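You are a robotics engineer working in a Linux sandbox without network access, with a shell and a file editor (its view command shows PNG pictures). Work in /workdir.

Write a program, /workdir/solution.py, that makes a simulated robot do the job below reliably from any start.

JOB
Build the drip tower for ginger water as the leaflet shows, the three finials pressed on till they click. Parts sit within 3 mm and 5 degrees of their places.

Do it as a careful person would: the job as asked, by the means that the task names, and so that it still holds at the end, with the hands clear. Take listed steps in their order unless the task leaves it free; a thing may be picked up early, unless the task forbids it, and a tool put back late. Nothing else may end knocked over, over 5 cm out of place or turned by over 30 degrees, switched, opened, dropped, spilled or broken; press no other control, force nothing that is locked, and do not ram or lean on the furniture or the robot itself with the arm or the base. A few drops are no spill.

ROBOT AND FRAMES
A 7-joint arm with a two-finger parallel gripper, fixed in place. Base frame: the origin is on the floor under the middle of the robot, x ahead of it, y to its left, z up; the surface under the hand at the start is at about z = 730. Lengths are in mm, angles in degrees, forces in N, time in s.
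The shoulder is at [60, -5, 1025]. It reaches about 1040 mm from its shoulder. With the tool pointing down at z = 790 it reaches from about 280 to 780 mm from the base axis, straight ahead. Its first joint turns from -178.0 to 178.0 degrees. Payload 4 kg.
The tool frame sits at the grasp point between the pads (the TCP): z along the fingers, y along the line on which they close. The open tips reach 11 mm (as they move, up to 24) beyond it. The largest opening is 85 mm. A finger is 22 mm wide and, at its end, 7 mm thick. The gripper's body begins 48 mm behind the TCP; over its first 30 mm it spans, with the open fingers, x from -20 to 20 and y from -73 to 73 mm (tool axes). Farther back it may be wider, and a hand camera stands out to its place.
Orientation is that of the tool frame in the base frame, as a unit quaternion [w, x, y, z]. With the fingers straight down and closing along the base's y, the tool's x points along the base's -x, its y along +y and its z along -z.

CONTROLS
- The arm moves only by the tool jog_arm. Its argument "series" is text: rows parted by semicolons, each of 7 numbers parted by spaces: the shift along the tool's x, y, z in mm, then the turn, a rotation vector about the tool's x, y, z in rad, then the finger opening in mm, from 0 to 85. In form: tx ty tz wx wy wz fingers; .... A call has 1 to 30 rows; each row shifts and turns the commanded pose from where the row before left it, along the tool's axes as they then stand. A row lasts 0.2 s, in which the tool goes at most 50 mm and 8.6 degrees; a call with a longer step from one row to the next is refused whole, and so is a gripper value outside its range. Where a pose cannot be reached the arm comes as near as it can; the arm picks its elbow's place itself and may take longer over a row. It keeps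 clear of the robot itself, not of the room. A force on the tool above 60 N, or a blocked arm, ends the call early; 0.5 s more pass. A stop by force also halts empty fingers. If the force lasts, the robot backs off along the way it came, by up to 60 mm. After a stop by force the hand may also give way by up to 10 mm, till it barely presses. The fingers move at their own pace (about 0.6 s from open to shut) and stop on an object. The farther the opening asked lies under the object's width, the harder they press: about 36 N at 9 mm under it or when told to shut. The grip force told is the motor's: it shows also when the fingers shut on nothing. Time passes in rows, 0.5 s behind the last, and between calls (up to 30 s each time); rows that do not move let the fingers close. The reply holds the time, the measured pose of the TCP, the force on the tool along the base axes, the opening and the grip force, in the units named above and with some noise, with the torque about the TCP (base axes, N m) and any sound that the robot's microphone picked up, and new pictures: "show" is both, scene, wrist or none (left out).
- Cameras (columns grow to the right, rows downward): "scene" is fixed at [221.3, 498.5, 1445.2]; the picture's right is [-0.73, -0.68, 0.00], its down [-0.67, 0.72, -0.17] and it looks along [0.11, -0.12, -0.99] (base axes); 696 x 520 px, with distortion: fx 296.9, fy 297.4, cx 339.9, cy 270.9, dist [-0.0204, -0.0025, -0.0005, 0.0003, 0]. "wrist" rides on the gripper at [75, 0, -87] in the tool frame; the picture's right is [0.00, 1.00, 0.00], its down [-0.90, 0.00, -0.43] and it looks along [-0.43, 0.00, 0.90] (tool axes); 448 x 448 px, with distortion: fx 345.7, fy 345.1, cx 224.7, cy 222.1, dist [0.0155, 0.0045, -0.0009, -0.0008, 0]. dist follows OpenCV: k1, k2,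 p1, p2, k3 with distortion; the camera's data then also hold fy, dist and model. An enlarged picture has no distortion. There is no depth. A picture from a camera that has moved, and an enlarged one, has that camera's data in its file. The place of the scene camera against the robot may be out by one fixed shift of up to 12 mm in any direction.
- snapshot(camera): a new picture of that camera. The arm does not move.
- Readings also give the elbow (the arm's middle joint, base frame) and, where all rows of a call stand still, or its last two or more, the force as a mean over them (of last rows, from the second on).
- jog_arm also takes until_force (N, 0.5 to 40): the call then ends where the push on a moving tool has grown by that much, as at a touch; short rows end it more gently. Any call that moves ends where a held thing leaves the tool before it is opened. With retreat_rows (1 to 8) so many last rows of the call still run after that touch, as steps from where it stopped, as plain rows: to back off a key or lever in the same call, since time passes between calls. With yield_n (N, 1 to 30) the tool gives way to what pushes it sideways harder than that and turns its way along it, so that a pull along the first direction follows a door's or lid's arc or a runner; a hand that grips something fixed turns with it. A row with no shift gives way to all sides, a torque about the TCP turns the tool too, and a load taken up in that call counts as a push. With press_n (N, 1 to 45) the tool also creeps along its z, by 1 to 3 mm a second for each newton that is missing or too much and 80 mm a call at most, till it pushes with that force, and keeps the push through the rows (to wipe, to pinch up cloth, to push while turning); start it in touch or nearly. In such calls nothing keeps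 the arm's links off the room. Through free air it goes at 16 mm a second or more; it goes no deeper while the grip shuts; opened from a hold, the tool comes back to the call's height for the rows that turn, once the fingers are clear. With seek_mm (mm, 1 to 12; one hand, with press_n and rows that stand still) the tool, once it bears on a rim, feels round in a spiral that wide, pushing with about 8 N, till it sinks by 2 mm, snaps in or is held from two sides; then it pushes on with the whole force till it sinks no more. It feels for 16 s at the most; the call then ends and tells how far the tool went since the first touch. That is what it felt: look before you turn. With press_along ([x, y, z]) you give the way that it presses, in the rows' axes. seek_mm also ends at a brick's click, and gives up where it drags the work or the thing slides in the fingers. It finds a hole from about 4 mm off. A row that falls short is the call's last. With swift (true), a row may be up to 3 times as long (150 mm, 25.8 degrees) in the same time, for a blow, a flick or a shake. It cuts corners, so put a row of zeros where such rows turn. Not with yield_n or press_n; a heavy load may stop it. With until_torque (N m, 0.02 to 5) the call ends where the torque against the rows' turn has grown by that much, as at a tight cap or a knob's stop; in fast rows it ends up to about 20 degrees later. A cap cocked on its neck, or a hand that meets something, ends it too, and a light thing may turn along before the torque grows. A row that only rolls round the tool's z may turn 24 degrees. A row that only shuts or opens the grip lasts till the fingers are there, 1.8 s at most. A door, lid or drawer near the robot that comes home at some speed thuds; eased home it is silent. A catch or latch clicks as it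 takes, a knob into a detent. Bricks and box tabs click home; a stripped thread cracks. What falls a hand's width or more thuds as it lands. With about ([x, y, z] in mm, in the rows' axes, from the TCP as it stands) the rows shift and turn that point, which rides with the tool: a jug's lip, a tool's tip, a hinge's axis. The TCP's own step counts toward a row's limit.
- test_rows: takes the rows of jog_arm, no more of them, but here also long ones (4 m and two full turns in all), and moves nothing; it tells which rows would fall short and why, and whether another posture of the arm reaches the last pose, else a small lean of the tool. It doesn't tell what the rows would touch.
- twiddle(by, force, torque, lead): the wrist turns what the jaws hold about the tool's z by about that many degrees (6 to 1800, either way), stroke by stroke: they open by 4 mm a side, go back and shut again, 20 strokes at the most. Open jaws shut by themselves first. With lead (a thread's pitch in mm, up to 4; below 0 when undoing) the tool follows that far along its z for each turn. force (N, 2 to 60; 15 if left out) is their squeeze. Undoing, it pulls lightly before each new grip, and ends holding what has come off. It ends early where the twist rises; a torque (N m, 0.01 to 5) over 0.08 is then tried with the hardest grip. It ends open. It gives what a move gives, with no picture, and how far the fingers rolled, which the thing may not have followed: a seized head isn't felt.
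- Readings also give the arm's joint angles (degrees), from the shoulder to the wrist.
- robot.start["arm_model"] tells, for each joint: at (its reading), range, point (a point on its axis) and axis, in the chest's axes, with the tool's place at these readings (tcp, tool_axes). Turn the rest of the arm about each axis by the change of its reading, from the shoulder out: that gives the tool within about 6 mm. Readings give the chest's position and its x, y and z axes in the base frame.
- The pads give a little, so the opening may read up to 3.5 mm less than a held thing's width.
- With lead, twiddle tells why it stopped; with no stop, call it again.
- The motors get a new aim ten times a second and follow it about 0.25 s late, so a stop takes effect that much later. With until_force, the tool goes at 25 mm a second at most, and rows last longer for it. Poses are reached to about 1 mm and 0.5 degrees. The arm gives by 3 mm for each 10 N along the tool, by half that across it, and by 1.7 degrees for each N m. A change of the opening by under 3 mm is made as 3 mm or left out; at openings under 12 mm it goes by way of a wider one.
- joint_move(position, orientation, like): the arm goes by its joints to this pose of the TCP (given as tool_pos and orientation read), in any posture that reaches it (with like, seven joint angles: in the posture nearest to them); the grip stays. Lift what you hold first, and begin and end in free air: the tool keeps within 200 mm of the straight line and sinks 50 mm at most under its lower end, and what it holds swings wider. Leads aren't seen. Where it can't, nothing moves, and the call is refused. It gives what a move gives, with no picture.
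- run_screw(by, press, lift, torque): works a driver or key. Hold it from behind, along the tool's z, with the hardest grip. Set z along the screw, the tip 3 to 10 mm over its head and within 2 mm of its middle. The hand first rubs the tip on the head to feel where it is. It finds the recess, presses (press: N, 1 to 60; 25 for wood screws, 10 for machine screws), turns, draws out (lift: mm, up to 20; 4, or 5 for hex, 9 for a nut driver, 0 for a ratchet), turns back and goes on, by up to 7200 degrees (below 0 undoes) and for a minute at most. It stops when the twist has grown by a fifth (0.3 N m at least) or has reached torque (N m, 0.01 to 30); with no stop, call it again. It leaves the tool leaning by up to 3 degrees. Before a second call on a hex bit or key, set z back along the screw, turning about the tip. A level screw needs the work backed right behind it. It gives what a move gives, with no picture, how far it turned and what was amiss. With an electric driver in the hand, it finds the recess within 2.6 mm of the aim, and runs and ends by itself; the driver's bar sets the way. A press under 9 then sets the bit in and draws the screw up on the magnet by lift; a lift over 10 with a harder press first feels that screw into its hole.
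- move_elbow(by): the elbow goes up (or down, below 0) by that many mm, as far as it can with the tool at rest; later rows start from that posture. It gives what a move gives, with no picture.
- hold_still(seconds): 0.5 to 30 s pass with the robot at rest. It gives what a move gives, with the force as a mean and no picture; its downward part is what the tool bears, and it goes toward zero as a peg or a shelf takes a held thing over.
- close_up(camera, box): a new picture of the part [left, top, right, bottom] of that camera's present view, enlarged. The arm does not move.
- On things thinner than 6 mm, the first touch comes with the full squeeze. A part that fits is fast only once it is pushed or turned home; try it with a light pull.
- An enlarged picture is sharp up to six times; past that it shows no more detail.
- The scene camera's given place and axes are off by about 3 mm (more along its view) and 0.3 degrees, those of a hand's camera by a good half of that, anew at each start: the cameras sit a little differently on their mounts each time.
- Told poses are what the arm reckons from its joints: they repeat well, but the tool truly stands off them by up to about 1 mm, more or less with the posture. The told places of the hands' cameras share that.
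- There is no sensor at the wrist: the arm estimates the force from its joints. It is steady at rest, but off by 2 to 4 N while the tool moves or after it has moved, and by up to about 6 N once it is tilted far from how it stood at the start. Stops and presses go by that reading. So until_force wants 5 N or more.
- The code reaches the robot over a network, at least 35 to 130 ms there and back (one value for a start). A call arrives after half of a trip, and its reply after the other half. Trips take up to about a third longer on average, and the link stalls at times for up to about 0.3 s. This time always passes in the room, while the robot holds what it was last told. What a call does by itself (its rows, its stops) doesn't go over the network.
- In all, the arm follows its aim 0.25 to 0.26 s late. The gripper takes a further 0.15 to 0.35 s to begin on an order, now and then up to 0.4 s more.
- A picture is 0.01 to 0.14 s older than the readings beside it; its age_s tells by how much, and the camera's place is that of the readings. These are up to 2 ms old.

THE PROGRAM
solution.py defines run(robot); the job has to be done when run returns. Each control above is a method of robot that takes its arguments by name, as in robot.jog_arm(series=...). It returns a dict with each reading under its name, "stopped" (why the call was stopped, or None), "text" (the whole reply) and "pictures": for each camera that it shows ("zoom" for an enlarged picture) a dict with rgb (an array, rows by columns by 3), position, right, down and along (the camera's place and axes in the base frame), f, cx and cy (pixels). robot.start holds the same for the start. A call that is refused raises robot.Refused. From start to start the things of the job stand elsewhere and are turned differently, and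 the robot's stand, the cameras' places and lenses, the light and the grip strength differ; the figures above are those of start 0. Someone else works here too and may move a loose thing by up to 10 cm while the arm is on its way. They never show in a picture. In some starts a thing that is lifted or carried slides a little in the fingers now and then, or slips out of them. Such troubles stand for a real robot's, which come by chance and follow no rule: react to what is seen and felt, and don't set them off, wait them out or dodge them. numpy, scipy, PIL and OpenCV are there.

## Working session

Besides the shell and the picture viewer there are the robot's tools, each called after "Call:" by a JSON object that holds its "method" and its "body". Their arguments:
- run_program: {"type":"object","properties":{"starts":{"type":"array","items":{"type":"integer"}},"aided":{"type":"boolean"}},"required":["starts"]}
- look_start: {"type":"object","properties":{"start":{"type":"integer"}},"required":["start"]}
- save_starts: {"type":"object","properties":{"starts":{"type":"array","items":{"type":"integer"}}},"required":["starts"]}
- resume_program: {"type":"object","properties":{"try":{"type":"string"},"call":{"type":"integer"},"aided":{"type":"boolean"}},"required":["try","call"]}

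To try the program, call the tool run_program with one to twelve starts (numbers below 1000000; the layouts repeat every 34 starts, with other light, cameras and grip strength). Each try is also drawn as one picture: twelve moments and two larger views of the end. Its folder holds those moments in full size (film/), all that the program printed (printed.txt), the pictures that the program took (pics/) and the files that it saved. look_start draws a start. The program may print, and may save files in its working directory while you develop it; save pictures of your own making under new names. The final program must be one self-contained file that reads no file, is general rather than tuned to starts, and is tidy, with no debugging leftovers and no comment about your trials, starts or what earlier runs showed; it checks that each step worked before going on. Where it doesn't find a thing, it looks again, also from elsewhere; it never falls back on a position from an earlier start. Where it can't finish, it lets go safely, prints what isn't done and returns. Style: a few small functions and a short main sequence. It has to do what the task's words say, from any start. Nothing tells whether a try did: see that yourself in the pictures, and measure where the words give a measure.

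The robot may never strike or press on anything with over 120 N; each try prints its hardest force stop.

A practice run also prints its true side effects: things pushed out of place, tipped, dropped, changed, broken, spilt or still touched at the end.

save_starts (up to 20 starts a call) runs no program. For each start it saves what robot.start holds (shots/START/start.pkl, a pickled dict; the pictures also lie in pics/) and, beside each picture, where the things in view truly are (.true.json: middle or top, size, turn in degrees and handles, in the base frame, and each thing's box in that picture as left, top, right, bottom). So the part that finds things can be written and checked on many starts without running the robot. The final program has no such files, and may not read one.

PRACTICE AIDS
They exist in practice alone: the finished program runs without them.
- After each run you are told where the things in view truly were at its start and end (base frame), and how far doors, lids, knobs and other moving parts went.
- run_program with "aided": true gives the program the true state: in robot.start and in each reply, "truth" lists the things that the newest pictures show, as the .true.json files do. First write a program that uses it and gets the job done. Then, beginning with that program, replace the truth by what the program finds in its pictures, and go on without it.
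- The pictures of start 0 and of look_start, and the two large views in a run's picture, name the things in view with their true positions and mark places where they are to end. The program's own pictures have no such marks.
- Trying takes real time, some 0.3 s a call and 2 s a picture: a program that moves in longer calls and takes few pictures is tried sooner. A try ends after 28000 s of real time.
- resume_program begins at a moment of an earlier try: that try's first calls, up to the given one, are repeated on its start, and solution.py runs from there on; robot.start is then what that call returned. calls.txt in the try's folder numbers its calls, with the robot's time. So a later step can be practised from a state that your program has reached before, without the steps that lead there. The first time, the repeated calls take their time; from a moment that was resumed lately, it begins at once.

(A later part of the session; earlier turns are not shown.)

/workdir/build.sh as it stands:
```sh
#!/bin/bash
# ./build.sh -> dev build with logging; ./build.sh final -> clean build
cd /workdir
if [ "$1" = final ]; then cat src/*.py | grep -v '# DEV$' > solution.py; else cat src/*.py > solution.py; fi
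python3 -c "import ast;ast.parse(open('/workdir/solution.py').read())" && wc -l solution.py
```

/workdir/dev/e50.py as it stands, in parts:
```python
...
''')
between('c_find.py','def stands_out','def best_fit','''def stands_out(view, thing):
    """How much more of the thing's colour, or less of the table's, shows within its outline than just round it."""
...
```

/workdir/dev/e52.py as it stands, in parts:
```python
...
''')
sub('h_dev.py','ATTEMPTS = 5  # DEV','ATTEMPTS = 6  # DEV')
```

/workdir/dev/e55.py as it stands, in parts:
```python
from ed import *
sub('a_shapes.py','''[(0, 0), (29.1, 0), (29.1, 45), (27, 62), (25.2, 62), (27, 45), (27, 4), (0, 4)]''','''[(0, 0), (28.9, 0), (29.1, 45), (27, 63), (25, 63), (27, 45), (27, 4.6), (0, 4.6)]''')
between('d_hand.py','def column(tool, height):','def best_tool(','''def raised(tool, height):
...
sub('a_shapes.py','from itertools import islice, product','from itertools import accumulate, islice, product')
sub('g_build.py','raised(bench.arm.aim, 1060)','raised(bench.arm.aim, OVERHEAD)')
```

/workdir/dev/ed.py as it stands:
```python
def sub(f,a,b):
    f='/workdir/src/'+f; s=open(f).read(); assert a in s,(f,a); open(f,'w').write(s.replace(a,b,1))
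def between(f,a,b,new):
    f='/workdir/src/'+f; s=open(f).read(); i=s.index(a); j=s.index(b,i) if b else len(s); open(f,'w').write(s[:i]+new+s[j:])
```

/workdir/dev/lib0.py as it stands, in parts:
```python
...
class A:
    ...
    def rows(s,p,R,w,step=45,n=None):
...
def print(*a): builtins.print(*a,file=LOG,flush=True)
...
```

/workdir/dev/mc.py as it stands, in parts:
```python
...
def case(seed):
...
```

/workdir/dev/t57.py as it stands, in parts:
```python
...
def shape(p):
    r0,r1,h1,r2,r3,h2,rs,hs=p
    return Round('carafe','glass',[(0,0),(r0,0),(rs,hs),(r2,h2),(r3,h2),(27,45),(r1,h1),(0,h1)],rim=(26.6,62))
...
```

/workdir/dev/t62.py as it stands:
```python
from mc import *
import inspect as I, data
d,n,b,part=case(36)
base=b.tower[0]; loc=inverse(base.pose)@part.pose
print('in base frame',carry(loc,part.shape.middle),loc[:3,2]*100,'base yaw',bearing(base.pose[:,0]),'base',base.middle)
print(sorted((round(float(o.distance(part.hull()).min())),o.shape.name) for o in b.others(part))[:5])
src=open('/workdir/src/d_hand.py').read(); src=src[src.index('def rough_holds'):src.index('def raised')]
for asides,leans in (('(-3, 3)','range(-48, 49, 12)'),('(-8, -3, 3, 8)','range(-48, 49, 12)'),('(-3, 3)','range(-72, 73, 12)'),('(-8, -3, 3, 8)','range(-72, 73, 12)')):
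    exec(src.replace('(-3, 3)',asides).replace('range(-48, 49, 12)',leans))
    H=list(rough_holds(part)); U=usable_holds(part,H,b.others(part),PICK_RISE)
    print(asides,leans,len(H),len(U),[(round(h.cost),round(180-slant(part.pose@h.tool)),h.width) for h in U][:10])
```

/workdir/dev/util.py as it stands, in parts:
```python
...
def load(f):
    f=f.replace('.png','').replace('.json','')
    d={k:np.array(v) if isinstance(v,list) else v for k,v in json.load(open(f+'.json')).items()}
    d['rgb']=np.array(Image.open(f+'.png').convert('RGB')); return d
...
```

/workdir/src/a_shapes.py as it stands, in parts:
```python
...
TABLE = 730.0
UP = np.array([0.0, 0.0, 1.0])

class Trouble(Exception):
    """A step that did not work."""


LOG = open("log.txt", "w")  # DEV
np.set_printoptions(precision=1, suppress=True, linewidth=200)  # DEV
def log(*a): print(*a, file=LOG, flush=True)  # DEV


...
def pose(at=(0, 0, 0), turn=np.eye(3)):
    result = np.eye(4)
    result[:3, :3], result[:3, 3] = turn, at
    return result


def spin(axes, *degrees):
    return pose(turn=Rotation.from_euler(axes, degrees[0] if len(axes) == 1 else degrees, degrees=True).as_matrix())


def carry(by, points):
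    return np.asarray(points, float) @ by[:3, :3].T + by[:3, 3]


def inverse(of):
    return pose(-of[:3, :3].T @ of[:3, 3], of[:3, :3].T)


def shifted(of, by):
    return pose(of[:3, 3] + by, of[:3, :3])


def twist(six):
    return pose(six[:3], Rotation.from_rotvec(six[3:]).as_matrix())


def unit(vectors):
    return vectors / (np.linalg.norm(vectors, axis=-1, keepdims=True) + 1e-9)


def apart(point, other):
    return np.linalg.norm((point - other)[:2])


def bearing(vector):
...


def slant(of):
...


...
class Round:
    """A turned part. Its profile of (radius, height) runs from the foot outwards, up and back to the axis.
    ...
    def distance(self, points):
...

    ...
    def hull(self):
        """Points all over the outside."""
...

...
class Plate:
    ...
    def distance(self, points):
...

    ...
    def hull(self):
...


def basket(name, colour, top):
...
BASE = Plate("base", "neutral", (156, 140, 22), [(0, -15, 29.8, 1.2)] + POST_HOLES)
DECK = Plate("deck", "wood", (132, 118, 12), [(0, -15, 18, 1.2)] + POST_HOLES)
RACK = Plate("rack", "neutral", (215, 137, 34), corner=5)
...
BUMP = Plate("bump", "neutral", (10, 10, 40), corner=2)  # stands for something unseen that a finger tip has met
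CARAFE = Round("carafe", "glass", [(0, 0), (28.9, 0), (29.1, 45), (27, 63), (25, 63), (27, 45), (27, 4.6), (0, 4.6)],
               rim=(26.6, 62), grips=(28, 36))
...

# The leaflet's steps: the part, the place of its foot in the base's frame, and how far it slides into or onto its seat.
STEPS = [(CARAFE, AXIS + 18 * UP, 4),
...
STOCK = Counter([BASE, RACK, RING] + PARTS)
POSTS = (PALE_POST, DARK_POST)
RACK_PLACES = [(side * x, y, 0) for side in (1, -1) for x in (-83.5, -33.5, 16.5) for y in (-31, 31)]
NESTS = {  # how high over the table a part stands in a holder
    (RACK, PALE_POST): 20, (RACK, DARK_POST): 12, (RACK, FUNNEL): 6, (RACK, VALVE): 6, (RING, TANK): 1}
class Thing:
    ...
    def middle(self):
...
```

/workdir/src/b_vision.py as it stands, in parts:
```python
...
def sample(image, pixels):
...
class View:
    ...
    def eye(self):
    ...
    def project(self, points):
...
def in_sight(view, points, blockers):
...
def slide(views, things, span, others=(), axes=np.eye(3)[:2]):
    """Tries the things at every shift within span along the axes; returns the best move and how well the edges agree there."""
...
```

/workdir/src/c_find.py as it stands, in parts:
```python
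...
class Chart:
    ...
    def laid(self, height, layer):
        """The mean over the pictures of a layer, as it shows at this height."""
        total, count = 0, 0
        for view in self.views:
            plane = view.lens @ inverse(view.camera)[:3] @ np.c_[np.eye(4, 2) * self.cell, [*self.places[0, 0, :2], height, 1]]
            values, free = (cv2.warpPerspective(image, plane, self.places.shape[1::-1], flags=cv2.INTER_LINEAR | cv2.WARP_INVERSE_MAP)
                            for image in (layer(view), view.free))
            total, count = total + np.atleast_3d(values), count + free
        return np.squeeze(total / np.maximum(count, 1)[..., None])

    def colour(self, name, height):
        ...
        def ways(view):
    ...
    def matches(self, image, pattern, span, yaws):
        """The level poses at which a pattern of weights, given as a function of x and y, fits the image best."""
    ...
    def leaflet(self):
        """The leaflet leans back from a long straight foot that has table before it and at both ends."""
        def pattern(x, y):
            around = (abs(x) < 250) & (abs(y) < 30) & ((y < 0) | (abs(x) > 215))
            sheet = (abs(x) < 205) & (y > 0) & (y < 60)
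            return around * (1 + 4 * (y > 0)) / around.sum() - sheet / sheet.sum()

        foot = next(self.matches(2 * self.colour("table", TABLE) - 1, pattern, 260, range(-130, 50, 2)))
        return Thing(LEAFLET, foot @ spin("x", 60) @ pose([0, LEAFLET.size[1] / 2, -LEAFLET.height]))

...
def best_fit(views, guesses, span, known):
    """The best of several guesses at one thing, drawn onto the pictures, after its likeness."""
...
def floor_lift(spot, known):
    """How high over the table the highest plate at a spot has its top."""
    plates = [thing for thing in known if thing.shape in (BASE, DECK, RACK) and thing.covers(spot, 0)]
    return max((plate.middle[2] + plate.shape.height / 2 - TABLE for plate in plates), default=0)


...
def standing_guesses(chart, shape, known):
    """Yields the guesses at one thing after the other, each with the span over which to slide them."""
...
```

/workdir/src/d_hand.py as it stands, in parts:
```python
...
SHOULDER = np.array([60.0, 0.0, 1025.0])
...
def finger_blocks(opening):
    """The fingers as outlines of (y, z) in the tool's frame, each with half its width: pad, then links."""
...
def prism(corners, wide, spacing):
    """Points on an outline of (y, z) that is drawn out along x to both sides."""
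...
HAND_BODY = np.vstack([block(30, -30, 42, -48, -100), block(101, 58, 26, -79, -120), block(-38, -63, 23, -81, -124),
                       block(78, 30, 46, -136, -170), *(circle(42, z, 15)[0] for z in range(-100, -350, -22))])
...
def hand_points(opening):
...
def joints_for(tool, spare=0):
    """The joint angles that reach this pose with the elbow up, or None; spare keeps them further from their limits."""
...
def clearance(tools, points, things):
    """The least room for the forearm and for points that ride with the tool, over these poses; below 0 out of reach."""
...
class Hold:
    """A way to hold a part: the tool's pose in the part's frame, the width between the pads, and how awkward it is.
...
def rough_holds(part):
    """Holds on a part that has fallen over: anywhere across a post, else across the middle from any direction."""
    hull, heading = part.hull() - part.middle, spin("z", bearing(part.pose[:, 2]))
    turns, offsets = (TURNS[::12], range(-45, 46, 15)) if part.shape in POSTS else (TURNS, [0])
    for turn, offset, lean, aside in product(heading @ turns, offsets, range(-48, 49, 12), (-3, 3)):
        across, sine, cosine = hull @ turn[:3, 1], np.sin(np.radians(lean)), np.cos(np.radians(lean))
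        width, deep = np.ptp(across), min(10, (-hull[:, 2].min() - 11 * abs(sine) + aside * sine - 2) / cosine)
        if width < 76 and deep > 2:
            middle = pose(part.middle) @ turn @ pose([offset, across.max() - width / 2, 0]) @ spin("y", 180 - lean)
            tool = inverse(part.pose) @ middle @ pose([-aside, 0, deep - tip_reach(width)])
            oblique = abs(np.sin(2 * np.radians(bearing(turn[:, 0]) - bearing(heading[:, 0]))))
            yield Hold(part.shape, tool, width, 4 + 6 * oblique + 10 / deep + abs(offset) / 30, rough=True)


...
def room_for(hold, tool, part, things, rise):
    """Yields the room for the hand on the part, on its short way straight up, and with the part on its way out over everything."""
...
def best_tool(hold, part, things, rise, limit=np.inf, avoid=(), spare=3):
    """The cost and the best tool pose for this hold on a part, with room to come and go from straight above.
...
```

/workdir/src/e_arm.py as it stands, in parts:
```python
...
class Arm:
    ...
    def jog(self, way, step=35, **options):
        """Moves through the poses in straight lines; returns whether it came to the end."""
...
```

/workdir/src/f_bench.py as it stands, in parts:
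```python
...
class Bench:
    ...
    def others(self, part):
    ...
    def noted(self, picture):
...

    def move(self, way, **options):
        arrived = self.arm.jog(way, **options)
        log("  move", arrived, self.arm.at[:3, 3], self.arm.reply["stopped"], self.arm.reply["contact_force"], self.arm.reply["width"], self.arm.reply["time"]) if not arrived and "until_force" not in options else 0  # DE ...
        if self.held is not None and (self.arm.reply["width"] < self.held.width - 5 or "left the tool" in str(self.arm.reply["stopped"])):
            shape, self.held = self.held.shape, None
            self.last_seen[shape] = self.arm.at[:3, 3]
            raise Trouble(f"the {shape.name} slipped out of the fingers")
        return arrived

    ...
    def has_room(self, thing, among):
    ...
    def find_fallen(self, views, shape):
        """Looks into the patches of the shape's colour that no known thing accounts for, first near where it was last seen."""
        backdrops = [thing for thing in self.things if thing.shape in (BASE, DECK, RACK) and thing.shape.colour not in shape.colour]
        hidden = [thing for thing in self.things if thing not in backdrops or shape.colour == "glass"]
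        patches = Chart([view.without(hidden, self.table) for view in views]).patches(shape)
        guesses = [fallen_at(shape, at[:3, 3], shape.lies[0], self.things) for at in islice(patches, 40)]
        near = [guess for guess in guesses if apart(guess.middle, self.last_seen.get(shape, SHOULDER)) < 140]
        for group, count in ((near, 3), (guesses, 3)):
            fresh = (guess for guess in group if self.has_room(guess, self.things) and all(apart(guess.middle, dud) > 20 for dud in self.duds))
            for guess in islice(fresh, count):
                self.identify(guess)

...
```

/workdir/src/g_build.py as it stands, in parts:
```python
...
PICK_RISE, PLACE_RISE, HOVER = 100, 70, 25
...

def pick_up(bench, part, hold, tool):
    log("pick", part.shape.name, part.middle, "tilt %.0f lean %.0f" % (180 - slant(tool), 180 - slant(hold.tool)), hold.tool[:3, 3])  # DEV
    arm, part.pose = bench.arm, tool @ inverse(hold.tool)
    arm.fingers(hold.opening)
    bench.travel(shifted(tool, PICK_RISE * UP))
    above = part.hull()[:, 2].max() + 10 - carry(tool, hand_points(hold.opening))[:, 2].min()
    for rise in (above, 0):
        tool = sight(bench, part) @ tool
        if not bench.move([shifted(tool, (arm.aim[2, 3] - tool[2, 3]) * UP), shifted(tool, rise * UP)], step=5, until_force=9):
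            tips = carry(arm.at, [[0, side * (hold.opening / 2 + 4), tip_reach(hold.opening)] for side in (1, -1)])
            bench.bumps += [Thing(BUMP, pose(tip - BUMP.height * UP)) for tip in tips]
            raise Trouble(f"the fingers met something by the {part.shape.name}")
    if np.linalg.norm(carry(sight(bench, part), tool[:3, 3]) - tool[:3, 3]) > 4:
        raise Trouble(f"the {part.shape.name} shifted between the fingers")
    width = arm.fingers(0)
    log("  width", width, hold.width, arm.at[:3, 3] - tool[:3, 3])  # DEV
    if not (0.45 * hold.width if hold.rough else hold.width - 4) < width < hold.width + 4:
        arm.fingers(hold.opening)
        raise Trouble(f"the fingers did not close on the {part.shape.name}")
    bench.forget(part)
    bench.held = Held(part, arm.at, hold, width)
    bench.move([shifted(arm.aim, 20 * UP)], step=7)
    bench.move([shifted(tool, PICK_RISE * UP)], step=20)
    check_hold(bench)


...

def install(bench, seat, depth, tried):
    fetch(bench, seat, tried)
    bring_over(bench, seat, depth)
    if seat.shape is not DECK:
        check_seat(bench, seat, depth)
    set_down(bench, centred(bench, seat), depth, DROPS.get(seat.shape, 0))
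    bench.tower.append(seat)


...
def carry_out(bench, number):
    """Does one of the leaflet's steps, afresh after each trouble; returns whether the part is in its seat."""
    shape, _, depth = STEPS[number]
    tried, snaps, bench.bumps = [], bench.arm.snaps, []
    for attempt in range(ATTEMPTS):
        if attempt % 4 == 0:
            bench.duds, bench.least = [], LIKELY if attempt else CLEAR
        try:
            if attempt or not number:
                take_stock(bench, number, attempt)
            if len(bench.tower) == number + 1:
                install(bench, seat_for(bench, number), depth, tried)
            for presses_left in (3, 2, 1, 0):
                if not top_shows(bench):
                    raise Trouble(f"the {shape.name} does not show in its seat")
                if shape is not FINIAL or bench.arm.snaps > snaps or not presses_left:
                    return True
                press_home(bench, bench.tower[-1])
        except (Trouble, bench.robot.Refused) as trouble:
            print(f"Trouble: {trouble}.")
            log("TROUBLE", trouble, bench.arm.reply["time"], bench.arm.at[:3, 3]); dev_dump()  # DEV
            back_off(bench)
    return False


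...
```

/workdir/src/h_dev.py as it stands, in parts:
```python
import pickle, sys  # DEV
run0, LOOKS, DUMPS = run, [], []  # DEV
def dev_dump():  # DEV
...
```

```bash
cd /workdir/dev && cat > t63.py <<'EOF'
from mc import *
d,n,b,part=case(36); O=b.others(part); rows=[]
for h in rough_holds(part):
    T=part.pose@h.tool
    r=list(room_for(h,T,part,O,PICK_RISE)); 
    col=[shifted(T,z*UP) for z in np.linspace(0,1,7)**1.5*100]; P=np.vstack([carry(c,hand_points(h.opening)) for c in col])
    who=min((round(float(o.distance(P).min()),1),o.shape.name) for o in O+[part])
    rows.append((round(min(r),1),np.round(r,1),round(180-slant(T)),round(bearing(T[:,1])),h.width,round(h.cost),who,round(P[:,2].min()-TABLE,1),joints_for(T)))
for r in sorted(rows,key=lambda r:-r[0])[:12]: print(r)
EOF
python3 t63.py
```

```text
(np.float64(-0.6), array([ 0.2, -0.6,  3.1]), 24, 147, 22, 7, (-0.6, 'base'), np.float64(2.2), array([ 19.4,  42.1,   0. , 118.4, -89.7,  14.4, -55.2]))
(np.float64(-4.8), array([-1.1, -1.8, -4.8]), 12, 132, 24, 9, (-1.8, 'deck'), np.float64(2.3), array([  26.7,   42.4,    0. ,  109. ,  -10.7,   17.3, -154.8]))
(np.float64(-5.9), array([-4.3, -5.9, -1.5]), 24, 162, 24, 10, (-5.9, 'base'), np.float64(2.3), array([ 15.8,  43.6,   0. , 113.2, -65.7,  21.8, -62.1]))
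(np.float64(-5.9), array([-4.4, -5.9, -0.1]), 48, 162, 24, 9, (-5.9, 'base'), np.float64(2.1), array([   1.9,   53.4,    0. ,  121.4, -105.3,   46.4,   -6.8]))
(np.float64(-6.4), array([-2.7, -3.4, -6.4]), 12, 147, 22, 6, (-3.4, 'deck'), np.float64(2.2), array([  24.6,   42.8,    0. ,  107.6,  -18.7,   20.4, -130.6]))
(np.float64(-6.5), array([-2.8, -3.5, -6.5]), 12, 132, 24, 8, (-3.5, 'deck'), np.float64(2.3), array([  26.9,   42.8,    0. ,  107.9,  -10.1,   18.1, -155.6]))
(np.float64(-6.6), array([-3.9, -5.5, -6.6]), 12, 102, 25, 12, (-5.5, 'base'), np.float64(2.3), array([ 31.4,  42.4,   0. , 109. ,  13.1,  17.7, 148.6]))
(np.float64(-6.9), array([-6.1, -6.9, -3.2]), 24, 147, 22, 6, (-6.9, 'base'), np.float64(2.2), array([ 20. ,  42.4,   0. , 117.4, -87.3,  14.2, -58.1]))
(np.float64(-7.2), array([-7.2, -6.9, -5.5]), 36, -18, 24, 9, (-6.9, 'base'), np.float64(2.2), array([  9.2,  47. ,   0. , 118.4, -96. ,  31.7, 154.7]))
(np.float64(-7.2), array([-4.3, -5.9, -7.2]), 24, -18, 24, 10, (-5.9, 'base'), np.float64(2.3), array([ 15.8,  43.6,   0. , 113.2, -65.7,  21.8, 117.9]))
(np.float64(-7.2), array([-7.2, -6.9, -1.7]), 36, 162, 24, 9, (-6.9, 'base'), np.float64(2.2), array([  9.2,  47. ,   0. , 118.4, -96. ,  31.7, -25.3]))
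(np.float64(-7.3), array([-5.2, -7.3, -7.2]), 24, -93, 25, 12, (-7.3, 'base'), np.float64(2.3), array([  39.4,   42.4,    0. ,  117.4,   83.2,   16. , -122.7]))
```

```bash
cd /workdir/dev && sed -i "s/^for asides,leans in .*/for asides,leans in (('(-3, 3)','range(-48, 49, 6)'),('(-3, 3)','range(-48, 49, 8)'),('(-6, 0, 6)','range(-48, 49, 8)'),('(-6, 0, 6)','range(-48, 49, 6)'),('(-7, -3, 3, 7)','range(-48, 49, 6)')):/" t62.py && python3 t62.py; cd .. && python3 -m pyflakes solution.py 2>&1 | head; ./build.sh final; awk '{print length}' solution.py | sort -n | tail -40 | tr '\n' ' '; awk 'length>130' solution.py | wc -l;  awk 'length>120' solution.py | wc -l; ./build.sh
```

```text
in base frame [-41.3  83.6  10.6] [95.9 28.5 -0. ] base yaw 130.51441504727694 base [536.5 329.1 741. ]
[(1, 'base'), (38, 'pale post'), (68, 'carafe'), (89, 'deck'), (109, 'pale post')]
(-3, 3) range(-48, 49, 6) 672 0 []
(-3, 3) range(-48, 49, 8) 480 0 []
(-6, 0, 6) range(-48, 49, 8) 744 1 [(9, 24, 22)]
(-6, 0, 6) range(-48, 49, 6) 936 1 [(9, 24, 22)]
(-7, -3, 3, 7) range(-48, 49, 6) 1248 0 []
python3.13: No module named pyflakes
1592 solution.py
125 125 126 126 126 126 127 127 127 127 127 127 127 127 127 128 128 128 129 129 130 130 130 131 131 131 131 132 132 132 132 133 134 135 135 137 138 138 143 150 17
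63
1632 solution.py
```

```bash
cd /workdir/dev && python3 - <<'EOF'
import pickle,glob,numpy as np
R=[]
for f in sorted(glob.glob('../shots/*/start.pkl')):
    s=pickle.load(open(f,'rb'))
    k=[x for x in s if 'chest' in x]
    R.append(np.r_[s[k[0]] if np.size(s[k[0]])==3 else s[k[1]], s['tool_pos'], s['arm_model']['joints'][1]['point'] if isinstance(s['arm_model'],dict) and 'joints' in s['arm_model'] else []])
R=np.array(R); print(k); print(R.min(0)); print(R.max(0))
EOF
cat > e57.py <<'EOF'
from ed import *
sub('d_hand.py','range(-48, 49, 12), (-3, 3)):','range(-48, 49, 12), (-3, 3, -6, 6)):')
sub('d_hand.py','4 + 6 * oblique + 10 / deep + abs(offset) / 30,','2 + 6 * oblique + 10 / deep + abs(offset) / 30 + abs(aside) / 1.5,')
sub('a_shapes.py','class Trouble(Exception):','class Trouble(RuntimeError):')
sub('g_build.py','''        except (Trouble, bench.robot.Refused) as trouble:''','''        except (RuntimeError, ValueError, bench.robot.Refused) as trouble:  # a fit that fails is a trouble, too''')
sub('c_find.py','''        foot = next(self.matches(2 * self.colour("table", TABLE) - 1, pattern, 260, range(-130, 50, 2)))
''','''        foot = next(self.matches(2 * self.colour("table", TABLE) - 1, pattern, 260, range(-130, 50, 2)), None)
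        if foot is None:
            raise Trouble("the leaflet is not to be seen")
''')
EOF
python3 e57.py; python3 mc.py "[36]"; cd ..; ./build.sh final; awk 'length>125 {print FILENAME": "length": "$0}' src/*.py | grep -v 'DEV$'; python3 - <<'EOF'
import ast,re,collections
s=open('/workdir/solution.py').read(); t=ast.parse(s)
names=collections.Counter(re.findall(r'[A-Za-z_]\w*',s))
for n in ast.walk(t):
    if isinstance(n,(ast.FunctionDef,ast.ClassDef)) and names[n.name]<2: print('unused',n.name)
    if isinstance(n,ast.Name) and isinstance(n.ctx,ast.Store) and names[n.id]<2: print('unused var',n.id)
    if isinstance(n,ast.Attribute) and isinstance(n.ctx,ast.Store) and names[n.attr]<2: print('unused attr',n.attr)
    if isinstance(n,ast.alias) and names[(n.asname or n.name).split('.')[-1]]<2: print('unused import',n.name)
    if isinstance(n,ast.FunctionDef):
        st={x.id for x in ast.walk(n) if isinstance(x,ast.Name) and isinstance(x.ctx,ast.Store)}|{a.arg for a in n.args.args}
        ld={x.id for x in ast.walk(n) if isinstance(x,ast.Name) and isinstance(x.ctx,ast.Load)}
        if st-ld-{'_','self'}: print('in',n.name,st-ld-{'_','self'})
print(sorted(((n.end_lineno-n.lineno+1,n.name) for n in ast.walk(t) if isinstance(n,ast.FunctionDef)),reverse=True)[:12])
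EOF
```

```text
['chest position', 'chest axes']
[-3.0000e-01 -2.0000e-01  1.0247e+03  2.0660e+02 -2.7830e+02  9.7400e+02]
[2.0000e-01 2.0000e-01 1.0250e+03 5.4200e+02 4.1080e+02 1.0827e+03]
36 OK  037_start209 15 finial [500. 243. 741.] t90 r503 near base 1 ['>t90r', 'direct 15'] 22s
1594 solution.py
src/a_shapes.py: 130:     return Round(name, colour, [(0, 0), (21.9, 0), (22.9, 1), (22.9, 6), (27.05, 6), (27.05, top - 0.6), (26.5, top), (24.7, top),
src/a_shapes.py: 135: PALE_POST = Round("pale post", "pale wood", [(0, 0), (4, 0), (5, 1), (5, 14), (9, 14), (9, 99), (5, 99), (5, 122), (4, 123), (0, 123)],
src/a_shapes.py: 128: FUNNEL = Round("funnel", "neutral", [(0, 0), (4, 0), (17.4, 18), (17.4, 28), (27.05, 28), (27.05, 55.4), (26.5, 56), (24.7, 56),
src/a_shapes.py: 131: FINIAL = Round("finial", "gold", [(0, 12), (5.3, 12), (5.3, 1.1), (6.4, 0), (9.8, 0), (10.6, 0.8), (10.6, 16.2), (4, 21), (0, 22)],
src/a_shapes.py: 127: TANK = Round("tank", "glass", [(0, 0), (9.7, 0), (9.7, 12), (23, 12), (28.9, 18), (28.9, 74), (25.8, 74), (25.8, 18), (0, 18)],
src/a_shapes.py: 127: LID = Round("lid", "wood", [(0, 0), (24, 0), (25, 1), (25, 6), (29.3, 6), (29.3, 14), (8, 14), (10.9, 25), (8.2, 28), (0, 28)],
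src/b_vision.py: 128:         self.lens = np.array([[picture["f"], 0, picture["cx"]], [0, picture.get("fy", picture["f"]), picture["cy"]], [0, 0, 1]])
src/b_vision.py: 131:             maps = cv2.initUndistortRectifyMap(self.lens, np.array(picture["dist"]), None, self.lens, rgb.shape[1::-1], cv2.CV_32F)
src/b_vision.py: 130:     Returns the move that does it and the share of the edges that the pictures then bear out; the faint edges of glass count more.
src/b_vision.py: 127:     """Tries the things at every shift within span along the axes; returns the best move and how well the edges agree there."""
src/b_vision.py: 127:         shares += list(sample(view.colour(thing.shape.colour), view.project(points))[in_sight(view, points, {thing, *others})])
src/c_find.py: 127:             plane = view.lens @ inverse(view.camera)[:3] @ np.c_[np.eye(4, 2) * self.cell, [*self.places[0, 0, :2], height, 1]]
src/c_find.py: 134:             values, free = (cv2.warpPerspective(image, plane, self.places.shape[1::-1], flags=cv2.INTER_LINEAR | cv2.WARP_INVERSE_MAP)
src/c_find.py: 135:     within, around = (np.array([sample(layer, middle + scale * (border - middle)).mean() for layer in layers]) for scale in (0.6, 1.2))
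src/c_find.py: 132:         on_top = holder.shape in (BASE, DECK, RACK) and isinstance(part.shape, Round) and part.hull()[:, 2].min() > holder.middle[2]
src/d_hand.py: 126:     return np.vstack([prism(corners, wide, 6 if wide < 15 else 11) for corners, wide in finger_blocks(opening)] + [HAND_BODY])
src/d_hand.py: 128:     behind, ahead = 9.3 * slope, min(22 * np.cos(np.radians(lean)), 9.3 / slope)  # the pad's span in the hole, from that corner
src/d_hand.py: 126:             yield Hold(part.shape, tool, width, 2 + 6 * oblique + 10 / deep + abs(offset) / 30 + abs(aside) / 1.5, rough=True)
src/d_hand.py: 131:     """Yields the room for the hand on the part, on its short way straight up, and with the part on its way out over everything."""
src/d_hand.py: 138:             ways.append((min(lowest, clearance(across, points, things) - 30, clearance(up + down, points, things) - 1), up, across, down))
src/e_arm.py: 129:             rows += [np.r_[Rotation.from_rotvec(-turn * row / count).apply(change[:3, 3]), turn] / count for row in range(count)]
src/f_bench.py: 132:         return self.noted(self.robot.close_up(camera="wrist", box=np.r_[middle - half, middle + half].tolist())["pictures"]["zoom"])
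src/f_bench.py: 138:         if self.held is not None and (self.arm.reply["width"] < self.held.width - 5 or "left the tool" in str(self.arm.reply["stopped"])):
src/f_bench.py: 126:             return twist(guess[:6] * [2, 2, 2, 0.003, 0.003, 0.003]), base.pose @ pose([*guess[6:8], 0]) @ spin("z", guess[8])
src/f_bench.py: 129:             guesses = (entry for entry in standing_guesses(chart, shape, self.things) if self.has_room(entry[0][0], self.things))
src/f_bench.py: 127:         """Looks into the patches of the shape's colour that no known thing accounts for, first near where it was last seen."""
src/f_bench.py: 132:         backdrops = [thing for thing in self.things if thing.shape in (BASE, DECK, RACK) and thing.shape.colour not in shape.colour]
src/f_bench.py: 143:             fresh = (guess for guess in group if self.has_room(guess, self.things) and all(apart(guess.middle, dud) > 20 for dud in self.duds))
src/f_bench.py: 150:         fits = [best_fit(views, group, 8, self.loose) for group in islice((group for group in guesses if self.has_room(group[0], self.loose[:1])), 4)]
src/g_build.py: 126:     """The easiest way to bring one of the parts to the seat: its cost, and the part, hold and tool pose for picking it up."""
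src/g_build.py: 131:             cost, tool = best_tool(hold, part, [thing for thing in things if thing is not part], PICK_RISE, best[0] - spent, avoid)
src/g_build.py: 130:     """The easiest way to lay aside a part that cannot reach the seat in one go, or one that hems it in: the stop and the grip."""
src/g_build.py: 127:                 lengthwise = abs(after.pose[:2, 2] @ unit((after.middle - SHOULDER)[:2]))  # the hand leans best across the arm
src/g_build.py: 132:     A slim or clear part hardly shows its distance from the camera, so that it is rather taken to have stayed or slid straight down.
src/g_build.py: 137:     shift, _, slid = max(((*slide([view], [guess], 25, axes=tool[:3, [0, 2]].T), guess) for guess in turned), key=lambda entry: entry[1])
src/g_build.py: 127:         if not bench.move([shifted(tool, (arm.aim[2, 3] - tool[2, 3]) * UP), shifted(tool, rise * UP)], step=5, until_force=9):
src/g_build.py: 133:     """Measures where the seat is by the parts that make it up, or by the whole tower if they are hidden, and moves both to match."""
src/g_build.py: 127:     """Lowers the tool gently till it bears on something, or down to the drop; returns how far short of the goal it is held."""
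src/g_build.py: 126:     """Frees the hand and looks over the table. A part let go at its seat counts as set if it shows there and nowhere else."""
unused run
in skin {'eye'}
[(29, 'refine'), (25, 'survey'), (22, 'pick_up'), (22, 'carry_out'), (21, 'calibrate'), (20, 'edges'), (20, 'best_tool'), (19, 'colour'), (18, 'press_home'), (17, 'way_between'), (17, 'jog'), (16, 'guesses_in_hand')]
```

```bash
cd /workdir && rm -rf src_bak7 && cp -r src src_bak7 && cd dev && cat > e58.py <<'EOF'
from ed import *
sub('a_shapes.py','''    return Round(name, colour, [(0, 0), (21.9, 0), (22.9, 1), (22.9, 6), (27.05, 6), (27.05, top - 0.6), (26.5, top), (24.7, top),
                                (23.5, top - 1.2), (23.5, top - 8), (0, top - 8)], rim=(27, top), grips=(top - 16, top - 12))
''','''    profile = [(0, 0), (21.9, 0), (22.9, 1), (22.9, 6), (27.05, 6), (27.05, top - 0.6), (26.5, top), (24.7, top),
               (23.5, top - 1.2), (23.5, top - 8), (0, top - 8)]
    return Round(name, colour, profile, rim=(27, top), grips=(top - 16, top - 12))
''')
between('a_shapes.py','CARAFE = Round(','# The leaflet\'s steps','''CARAFE = Round("carafe", "glass", rim=(26.6, 62), grips=(28, 36), profile=[
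    (0, 0), (28.9, 0), (29.1, 45), (27, 63), (25, 63), (27, 45), (27, 4.6), (0, 4.6)])
PALE_POST = Round("pale post", "pale wood", rim=(9, 99), grips=(70, 82, 55), profile=[
    (0, 0), (4, 0), (5, 1), (5, 14), (9, 14), (9, 99), (5, 99), (5, 122), (4, 123), (0, 123)])
DARK_POST = Round("dark post", "dark wood", rim=(9, 122), grips=(93, 105, 78), profile=[
    (0, 0), (9, 0), (9, 122), (5, 122), (5, 143), (4, 144), (0, 144)])
FUNNEL = Round("funnel", "neutral", rim=(27, 56), grips=(35, 42), lies=(51, 90), profile=[
    (0, 0), (4, 0), (17.4, 18), (17.4, 28), (27.05, 28), (27.05, 55.4), (26.5, 56), (24.7, 56), (23.5, 54.8), (23.5, 32),
    (0, 32)])
FILTER = Round("filter disc", "neutral", rim=(22.5, 2.5), grips=(10, -3), lies=(140,), profile=[
    (0, 0), (22.5, 0), (22.5, 2.5), (6.4, 2.5), (6.4, 16), (5.4, 17), (0, 17)])
GINGER = basket("ginger basket", "magenta", 34)
CUMIN = basket("cumin basket", "green", 26)
LEMON = basket("lemon peel basket", "gold", 26)
FINIAL = Round("finial", "gold", rim=(10.6, 16), grips=(4, 7), lies=(90, 131), profile=[
    (0, 12), (5.3, 12), (5.3, 1.1), (6.4, 0), (9.8, 0), (10.6, 0.8), (10.6, 16.2), (4, 21), (0, 22)])
VALVE = Round("valve", "gold", rim=(20.8, 48), grips=(32, 37), lies=(51, 70, 90), profile=[
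    (0, 0), (2.5, 0), (17.4, 18.5), (17.4, 28), (20.9, 28), (20.9, 47.4), (20.3, 48), (11.9, 48), (10.6, 46.7), (10.6, 34),
    (0, 34)])
TANK = Round("tank", "glass", rim=(28.9, 74), grips=(44, 54), lies=(42, 90), profile=[
    (0, 0), (9.7, 0), (9.7, 12), (23, 12), (28.9, 18), (28.9, 74), (25.8, 74), (25.8, 18), (0, 18)])
LID = Round("lid", "wood", rim=(29.3, 14), grips=(17, 20, 7.5), lies=(90, 146), profile=[
    (0, 0), (24, 0), (25, 1), (25, 6), (29.3, 6), (29.3, 14), (8, 14), (10.9, 25), (8.2, 28), (0, 28)])
RING = Round("ring", "neutral", rim=(29, 18), profile=[
    (0, 0), (29, 0), (29, 18), (11.5, 18), (10.3, 16.8), (10.3, 1), (0, 1)])

''')
sub('b_vision.py','''        self.lens = np.array([[picture["f"], 0, picture["cx"]], [0, picture.get("fy", picture["f"]), picture["cy"]], [0, 0, 1]])
''','''        fx, fy = picture["f"], picture.get("fy", picture["f"])
        self.lens = np.array([[fx, 0, picture["cx"]], [0, fy, picture["cy"]], [0, 0, 1]])
''')
sub('b_vision.py','''            maps = cv2.initUndistortRectifyMap(self.lens, np.array(picture["dist"]), None, self.lens, rgb.shape[1::-1], cv2.CV_32F)
''','''            size = rgb.shape[1::-1]
            maps = cv2.initUndistortRectifyMap(self.lens, np.array(picture["dist"]), None, self.lens, size, cv2.CV_32F)
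''')
sub('b_vision.py','Returns the move that does it and the share of the edges that the pictures then bear out; the faint edges of glass count more.','Returns that move and the share of the edges that the pictures then bear out; the faint edges of glass count more.')
sub('b_vision.py','Tries the things at every shift within span along the axes; returns the best move and how well the edges agree there.','Tries the things at every shift within span along the axes; returns the best move and how well the edges agree.')
sub('b_vision.py','''        shares += list(sample(view.colour(thing.shape.colour), view.project(points))[in_sight(view, points, {thing, *others})])
''','''        shown = in_sight(view, points, {thing, *others})
        shares += list(sample(view.colour(thing.shape.colour), view.project(points))[shown])
''')
sub('c_find.py','''        total, count = 0, 0
        for view in self.views:
            plane = view.lens @ inverse(view.camera)[:3] @ np.c_[np.eye(4, 2) * self.cell, [*self.places[0, 0, :2], height, 1]]
            values, free = (cv2.warpPerspective(image, plane, self.places.shape[1::-1], flags=cv2.INTER_LINEAR | cv2.WARP_INVERSE_MAP)
                            for image in (layer(view), view.free))
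''','''        grid, size = np.c_[np.eye(4, 2) * self.cell, [*self.places[0, 0, :2], height, 1]], self.places.shape[1::-1]
        total, count = 0, 0
        for view in self.views:
            plane = view.lens @ inverse(view.camera)[:3] @ grid
            values, free = (cv2.warpPerspective(image, plane, size, flags=cv2.INTER_LINEAR | cv2.WARP_INVERSE_MAP)
                            for image in (layer(view), view.free))
''')
sub('c_find.py','''    within, around = (np.array([sample(layer, middle + scale * (border - middle)).mean() for layer in layers]) for scale in (0.6, 1.2))
    return (within - around).max()
''','''    within, around = (middle + scale * (border - middle) for scale in (0.6, 1.2))
    return max(sample(layer, within).mean() - sample(layer, around).mean() for layer in layers)
''')
sub('c_find.py','''        on_top = holder.shape in (BASE, DECK, RACK) and isinstance(part.shape, Round) and part.hull()[:, 2].min() > holder.middle[2]
''','''        on_top = holder.shape in FLOORS and isinstance(part.shape, Round) and part.hull()[:, 2].min() > holder.middle[2]
''')
sub('c_find.py','thing.shape in (BASE, DECK, RACK) and thing.covers','thing.shape in FLOORS and thing.covers')
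sub('f_bench.py','thing.shape in (BASE, DECK, RACK) and thing.shape.colour','thing.shape in FLOORS and thing.shape.colour')
sub('a_shapes.py','''POSTS = (PALE_POST, DARK_POST)
''','''POSTS = (PALE_POST, DARK_POST)
FLOORS = (BASE, DECK, RACK)  # what a part can come to rest on
''')
sub('d_hand.py','''    return np.vstack([prism(corners, wide, 6 if wide < 15 else 11) for corners, wide in finger_blocks(opening)] + [HAND_BODY])
''','''    fingers = [prism(corners, wide, 6 if wide < 15 else 11) for corners, wide in finger_blocks(opening)]
    return np.vstack(fingers + [HAND_BODY])
''')
sub('d_hand.py',"# the pad's span in the hole, from that corner","# the pad's span in the hole")
sub('d_hand.py','''            yield Hold(part.shape, tool, width, 2 + 6 * oblique + 10 / deep + abs(offset) / 30 + abs(aside) / 1.5, rough=True)
''','''            cost = 2 + 6 * oblique + 10 / deep + abs(offset) / 30 + abs(aside) / 1.5
            yield Hold(part.shape, tool, width, cost, rough=True)
''')
sub('d_hand.py','Yields the room for the hand on the part, on its short way straight up, and with the part on its way out over everything.','Yields the room for the hand on the part, on its short way straight up, and with the part on its way further up.')
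sub('d_hand.py','''            ways.append((min(lowest, clearance(across, points, things) - 30, clearance(up + down, points, things) - 1), up, across, down))
            if ways[-1][0] >= 0:
''','''            room = min(lowest, clearance(across, points, things) - 30, clearance(up + down, points, things) - 1)
            ways.append((room, up, across, down))
            if room >= 0:
''')
sub('e_arm.py','''            rows += [np.r_[Rotation.from_rotvec(-turn * row / count).apply(change[:3, 3]), turn] / count for row in range(count)]
''','''            shifts = (Rotation.from_rotvec(-turn * row / count).apply(change[:3, 3]) for row in range(count))
            rows += [np.r_[shift, turn] / count for shift in shifts]
''')
sub('f_bench.py','''        return self.noted(self.robot.close_up(camera="wrist", box=np.r_[middle - half, middle + half].tolist())["pictures"]["zoom"])
''','''        reply = self.robot.close_up(camera="wrist", box=np.r_[middle - half, middle + half].tolist())
        return self.noted(reply["pictures"]["zoom"])
''')
sub('f_bench.py','''    def move(self, way, **options):
        arrived = self.arm.jog(way, **options)
''','''    def move(self, way, **options):
        """Moves the tool and checks that it still holds its part; returns whether it came to the end."""
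        arrived = self.arm.jog(way, **options)
''')
sub('f_bench.py','''        if self.held is not None and (self.arm.reply["width"] < self.held.width - 5 or "left the tool" in str(self.arm.reply["stopped"])):
''','''        reply = self.arm.reply
        if self.held is not None and (reply["width"] < self.held.width - 5 or "left the tool" in str(reply["stopped"])):
''')
sub('f_bench.py','''            return twist(guess[:6] * [2, 2, 2, 0.003, 0.003, 0.003]), base.pose @ pose([*guess[6:8], 0]) @ spin("z", guess[8])
''','''            correction = twist(guess[:6] * [2, 2, 2, 0.003, 0.003, 0.003])
            return correction, base.pose @ pose([*guess[6:8], 0]) @ spin("z", guess[8])
''')
sub('f_bench.py','''            guesses = (entry for entry in standing_guesses(chart, shape, self.things) if self.has_room(entry[0][0], self.things))
            count = 12 if shape in POSTS else STOCK[shape] + 3
            fits += [best_fit(views, *entry, self.things) for entry in islice(guesses, count)]
''','''            guesses = standing_guesses(chart, shape, self.things)
            roomy = ((group, span) for group, span in guesses if self.has_room(group[0], self.things))
            count = 12 if shape in POSTS else STOCK[shape] + 3
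            fits += [best_fit(views, group, span, self.things) for group, span in islice(roomy, count)]
''')
sub('f_bench.py',"Looks into the patches of the shape's colour that no known thing accounts for, first near where it was last seen.","Looks into the patches of the shape's colour that nothing accounts for, first near where it was last seen.")
sub('f_bench.py','''        for group, count in ((near, 3), (guesses, 3)):
            fresh = (guess for guess in group if self.has_room(guess, self.things) and all(apart(guess.middle, dud) > 20 for dud in self.duds))
            for guess in islice(fresh, count):
''','''        for group in (near, guesses):
            roomy = (guess for guess in group if self.has_room(guess, self.things))
            for guess in islice((guess for guess in roomy if all(apart(guess.middle, dud) > 20 for dud in self.duds)), 3):
''')
sub('f_bench.py','''        fits = [best_fit(views, group, 8, self.loose) for group in islice((group for group in guesses if self.has_room(group[0], self.loose[:1])), 4)]
''','''        roomy = (group for group in guesses if self.has_room(group[0], self.loose[:1]))
        fits = [best_fit(views, group, 8, self.loose) for group in islice(roomy, 4)]
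''')
sub('g_build.py','The easiest way to bring one of the parts to the seat: its cost, and the part, hold and tool pose for picking it up.','The easiest way to bring one of the parts to the seat: its cost, and the grip as part, hold and tool pose.')
sub('g_build.py','''            cost, tool = best_tool(hold, part, [thing for thing in things if thing is not part], PICK_RISE, best[0] - spent, avoid)
''','''            others = [thing for thing in things if thing is not part]
            cost, tool = best_tool(hold, part, others, PICK_RISE, best[0] - spent, avoid)
''')
sub('g_build.py','The easiest way to lay aside a part that cannot reach the seat in one go, or one that hems it in: the stop and the grip.','The easiest stop and grip for laying aside a part that cannot reach the seat in one go, or one that hems it in.')
sub('g_build.py','''                lengthwise = abs(after.pose[:2, 2] @ unit((after.middle - SHOULDER)[:2]))  # the hand leans best across the arm
''','''                lengthwise = abs(after.pose[:2, 2] @ unit((after.middle - SHOULDER)[:2]))  # the hand leans best sideways
''')
sub('g_build.py','A slim or clear part hardly shows its distance from the camera, so that it is rather taken to have stayed or slid straight down.','A slim or clear part hardly shows its distance, so that it is rather taken to have stayed or slid straight down.')
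sub('g_build.py','''    shift, _, slid = max(((*slide([view], [guess], 25, axes=tool[:3, [0, 2]].T), guess) for guess in turned), key=lambda entry: entry[1])
''','''    slides = [(*slide([view], [guess], 25, axes=tool[:3, [0, 2]].T), guess) for guess in turned]
    shift, _, slid = max(slides, key=lambda entry: entry[1])
''')
sub('g_build.py','''        if not bench.move([shifted(tool, (arm.aim[2, 3] - tool[2, 3]) * UP), shifted(tool, rise * UP)], step=5, until_force=9):
''','''        way = [shifted(tool, (arm.aim[2, 3] - tool[2, 3]) * UP), shifted(tool, rise * UP)]
        if not bench.move(way, step=5, until_force=9):
''')
sub('g_build.py','Measures where the seat is by the parts that make it up, or by the whole tower if they are hidden, and moves both to match.','Measures where the seat is by the parts that make it up, or else by the whole tower, and moves both to match.')
sub('g_build.py','Lowers the tool gently till it bears on something, or down to the drop; returns how far short of the goal it is held.','Lowers the tool gently till it bears on something, or down to the drop; returns how far short of the goal it is.')
sub('g_build.py','Frees the hand and looks over the table. A part let go at its seat counts as set if it shows there and nowhere else.','Frees the hand and looks over the table. A part let go at its seat is set if it shows there and nowhere else.')
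sub('g_build.py','''def pick_up(bench, part, hold, tool):
''','''def pick_up(bench, part, hold, tool):
    """Goes down on a part, looking again on the way, grips and lifts it, and checks the grip by width and by eye."""
''')
sub('g_build.py','''def install(bench, seat, depth, tried):
''','''def install(bench, seat, depth, tried):
    """Fetches a part and sets it in its seat. A held deck hides its seat, which is then found by feel alone."""
''')
EOF
python3 e58.py && cd .. && ./build.sh final && awk 'length>125 {print length": "$0}' solution.py; grep -n -i -E "DEV|log\(|open\(|pickle|start [0-9]|trial|debug|truth" solution.py | grep -v "np.log("; python3 - <<'EOF'
import importlib.util,sys,glob,numpy as np
sys.dont_write_bytecode=True
def load(files):
    g={}; exec(''.join(l for f in files for l in open(f) if not l.rstrip().endswith('# DEV')),g); return g
a=load(sorted(glob.glob('/workdir/src_bak7/*.py'))); b=load(['/workdir/solution.py'])
for s,t in zip(a['STOCK'],b['STOCK']):
    assert all(np.array_equal(v,vars(t)[k]) if k!='holes' else True for k,v in vars(s).items()),s.name
print('shapes unchanged')
EOF
```

```text
1618 solution.py
shapes unchanged
```

```bash
cd /workdir/dev && python3 - <<'EOF'
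from ed import *
sub('g_build.py','A held deck hides its seat, which is then found by feel alone.','A held deck hides its seat, so that one is not measured again.')
EOF
cd .. && ./build.sh final && sed -n 1,32p solution.py && tail -95 solution.py && python3 - <<'EOF'
import re
s=open('/workdir/solution.py').read()
print('runs of 3+ blank lines:',[s[:m.start()].count('\n')+1 for m in re.finditer(r'\n\n\n\n+',s)], 'semicolons:',[l for l in s.splitlines() if re.search(r';\s*\w+\(',l) and '"""' not in l])
EOF
```

```text
1618 solution.py
"""Builds the drip tower: finds the parts with the hand camera and sets them together in the leaflet's order.

Lengths are in mm. A pose is a 4 x 4 matrix; a part's z runs up its axis from its lowest point.
"""
from collections import Counter
from copy import copy
from functools import lru_cache
from itertools import accumulate, islice, product

import cv2
import numpy as np
from scipy.ndimage import distance_transform_edt, maximum_filter
from scipy.optimize import least_squares
from scipy.spatial import ConvexHull
from scipy.spatial.transform import Rotation

TABLE = 730.0
UP = np.array([0.0, 0.0, 1.0])


class Trouble(RuntimeError):
    """A step that did not work."""




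# ---------------------------------------------------------------- poses

def pose(at=(0, 0, 0), turn=np.eye(3)):
    result = np.eye(4)
    result[:3, :3], result[:3, 3] = turn, at
    return result

def fetch(bench, seat, tried):
    """Picks up a part for the seat with a grip unlike those tried before, by way of a clear spot if need be."""
    for limit in (14, 25, 40, 40):
        parts = [thing for thing in bench.loose if thing.shape is seat.shape]
        if not parts:
            raise Trouble(f"no {seat.shape.name} is to be seen")
        grip = plan_transfer(parts, seat, bench.things, holds_for(seat.shape), limit + 4 * len(tried), tried)[1]
        if grip:
            tried.append(grip[2])
            return pick_up(bench, *grip)
        detour = plan_detour(bench, parts, seat)
        if detour:
            pick_up(bench, *detour[1])
            lay_aside(bench, detour[0], 10)
    raise Trouble(f"no grip on the {seat.shape.name} leaves the hand room")


def install(bench, seat, depth, tried):
    """Fetches a part and sets it in its seat. A held deck hides its seat, so that one is not measured again."""
    fetch(bench, seat, tried)
    bring_over(bench, seat, depth)
    if seat.shape is not DECK:
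        check_seat(bench, seat, depth)
    set_down(bench, centred(bench, seat), depth, DROPS.get(seat.shape, 0))
    bench.tower.append(seat)


def take_stock(bench, number, attempt):
    """Frees the hand and looks over the table. A part let go at its seat is set if it shows there and nowhere else."""
    at_seat = len(bench.tower) > number + 1
    if bench.held is not None:
        put_back(bench)
    elif bench.tower and not at_seat:
        at_seat = apart(bench.arm.at[:3, 3], seat_for(bench, number).middle) < 50
    if at_seat:
        seat = seat_for(bench, number)
        bench.tower[number + 1:] = [Thing(copy(seat.shape), seat.pose)]  # in the hand's way, yet still searched for
    bench.survey(offset=(0, 5, -5, 10)[attempt % 4])
    if at_seat:
        absent, bench.tower[-1].shape = missing(seat.shape, bench.things), seat.shape
        if not (absent and top_shows(bench)):
            bench.tower.pop()


def back_off(bench):
    bench.arm.jog(raised(bench.arm.aim, bench.arm.aim[2, 3] + PLACE_RISE)[1:], step=10)


def carry_out(bench, number):
    """Does one of the leaflet's steps, afresh after each trouble; returns whether the part is in its seat."""
    shape, _, depth = STEPS[number]
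    tried, snaps, bench.bumps = [], bench.arm.snaps, []
    for attempt in range(ATTEMPTS):
        if attempt % 4 == 0:
            bench.duds, bench.least = [], LIKELY if attempt else CLEAR
        try:
            if attempt or not number:
                take_stock(bench, number, attempt)
            if len(bench.tower) == number + 1:
                install(bench, seat_for(bench, number), depth, tried)
            for presses_left in (3, 2, 1, 0):
                if not top_shows(bench):
                    raise Trouble(f"the {shape.name} does not show in its seat")
                if shape is not FINIAL or bench.arm.snaps > snaps or not presses_left:
                    return True
                press_home(bench, bench.tower[-1])
        except (RuntimeError, ValueError, bench.robot.Refused) as trouble:  # a fit that fails is a trouble, too
            print(f"Trouble: {trouble}.")
            back_off(bench)
    return False


def empty_hand(bench):
    """Puts a held part back or, failing that, lowers it onto whatever is under it."""
    try:
        put_back(bench)
    except (Trouble, bench.robot.Refused):
        bench.arm.jog([shifted(bench.arm.aim, (TABLE - bench.arm.aim[2, 3]) * UP)], step=5, until_force=8)
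        bench.arm.fingers(min(85, bench.arm.reply["width"] + 12))


def run(robot):
    bench, undone = Bench(robot), []
    bench.arm.jog(raised(bench.arm.aim, OVERHEAD))
    for number in range(len(STEPS)):
        if not carry_out(bench, number):
            undone.append("still to be set are: " + ", ".join(part.name for part in PARTS[number:]))
            break
    if bench.arm.snaps < STOCK[FINIAL]:
        undone.append(f"only {bench.arm.snaps} of the finials clicked")
    if bench.held is not None:
        empty_hand(bench)
    back_off(bench)
    print("Not done: " + "; ".join(undone) + "." if undone else "The drip tower is built.")
runs of 3+ blank lines: [22] semicolons: []
```

```bash
cd /workdir/dev && python3 - <<'EOF'
from ed import *
blk='''LOG = open("log.txt", "w")  # DEV
np.set_printoptions(precision=1, suppress=True, linewidth=200)  # DEV
def log(*a): print(*a, file=LOG, flush=True)  # DEV
'''
sub('a_shapes.py',blk+'\n\n','')
sub('h_dev.py','import pickle, sys  # DEV\n','import pickle, sys  # DEV\n'+blk)
sub('g_build.py','''    except (Trouble, bench.robot.Refused):''','''    except (RuntimeError, ValueError, bench.robot.Refused):''')
EOF
cd .. && ./build.sh final && sed -n 19,28p solution.py && cp solution.py final_v1.py && md5sum solution.py
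```

```text
1616 solution.py


class Trouble(RuntimeError):
    """A step that did not work."""


# ---------------------------------------------------------------- poses

def pose(at=(0, 0, 0), turn=np.eye(3)):
    result = np.eye(4)
a483c55b73ba327f30fda1522c59fa21  solution.py
```

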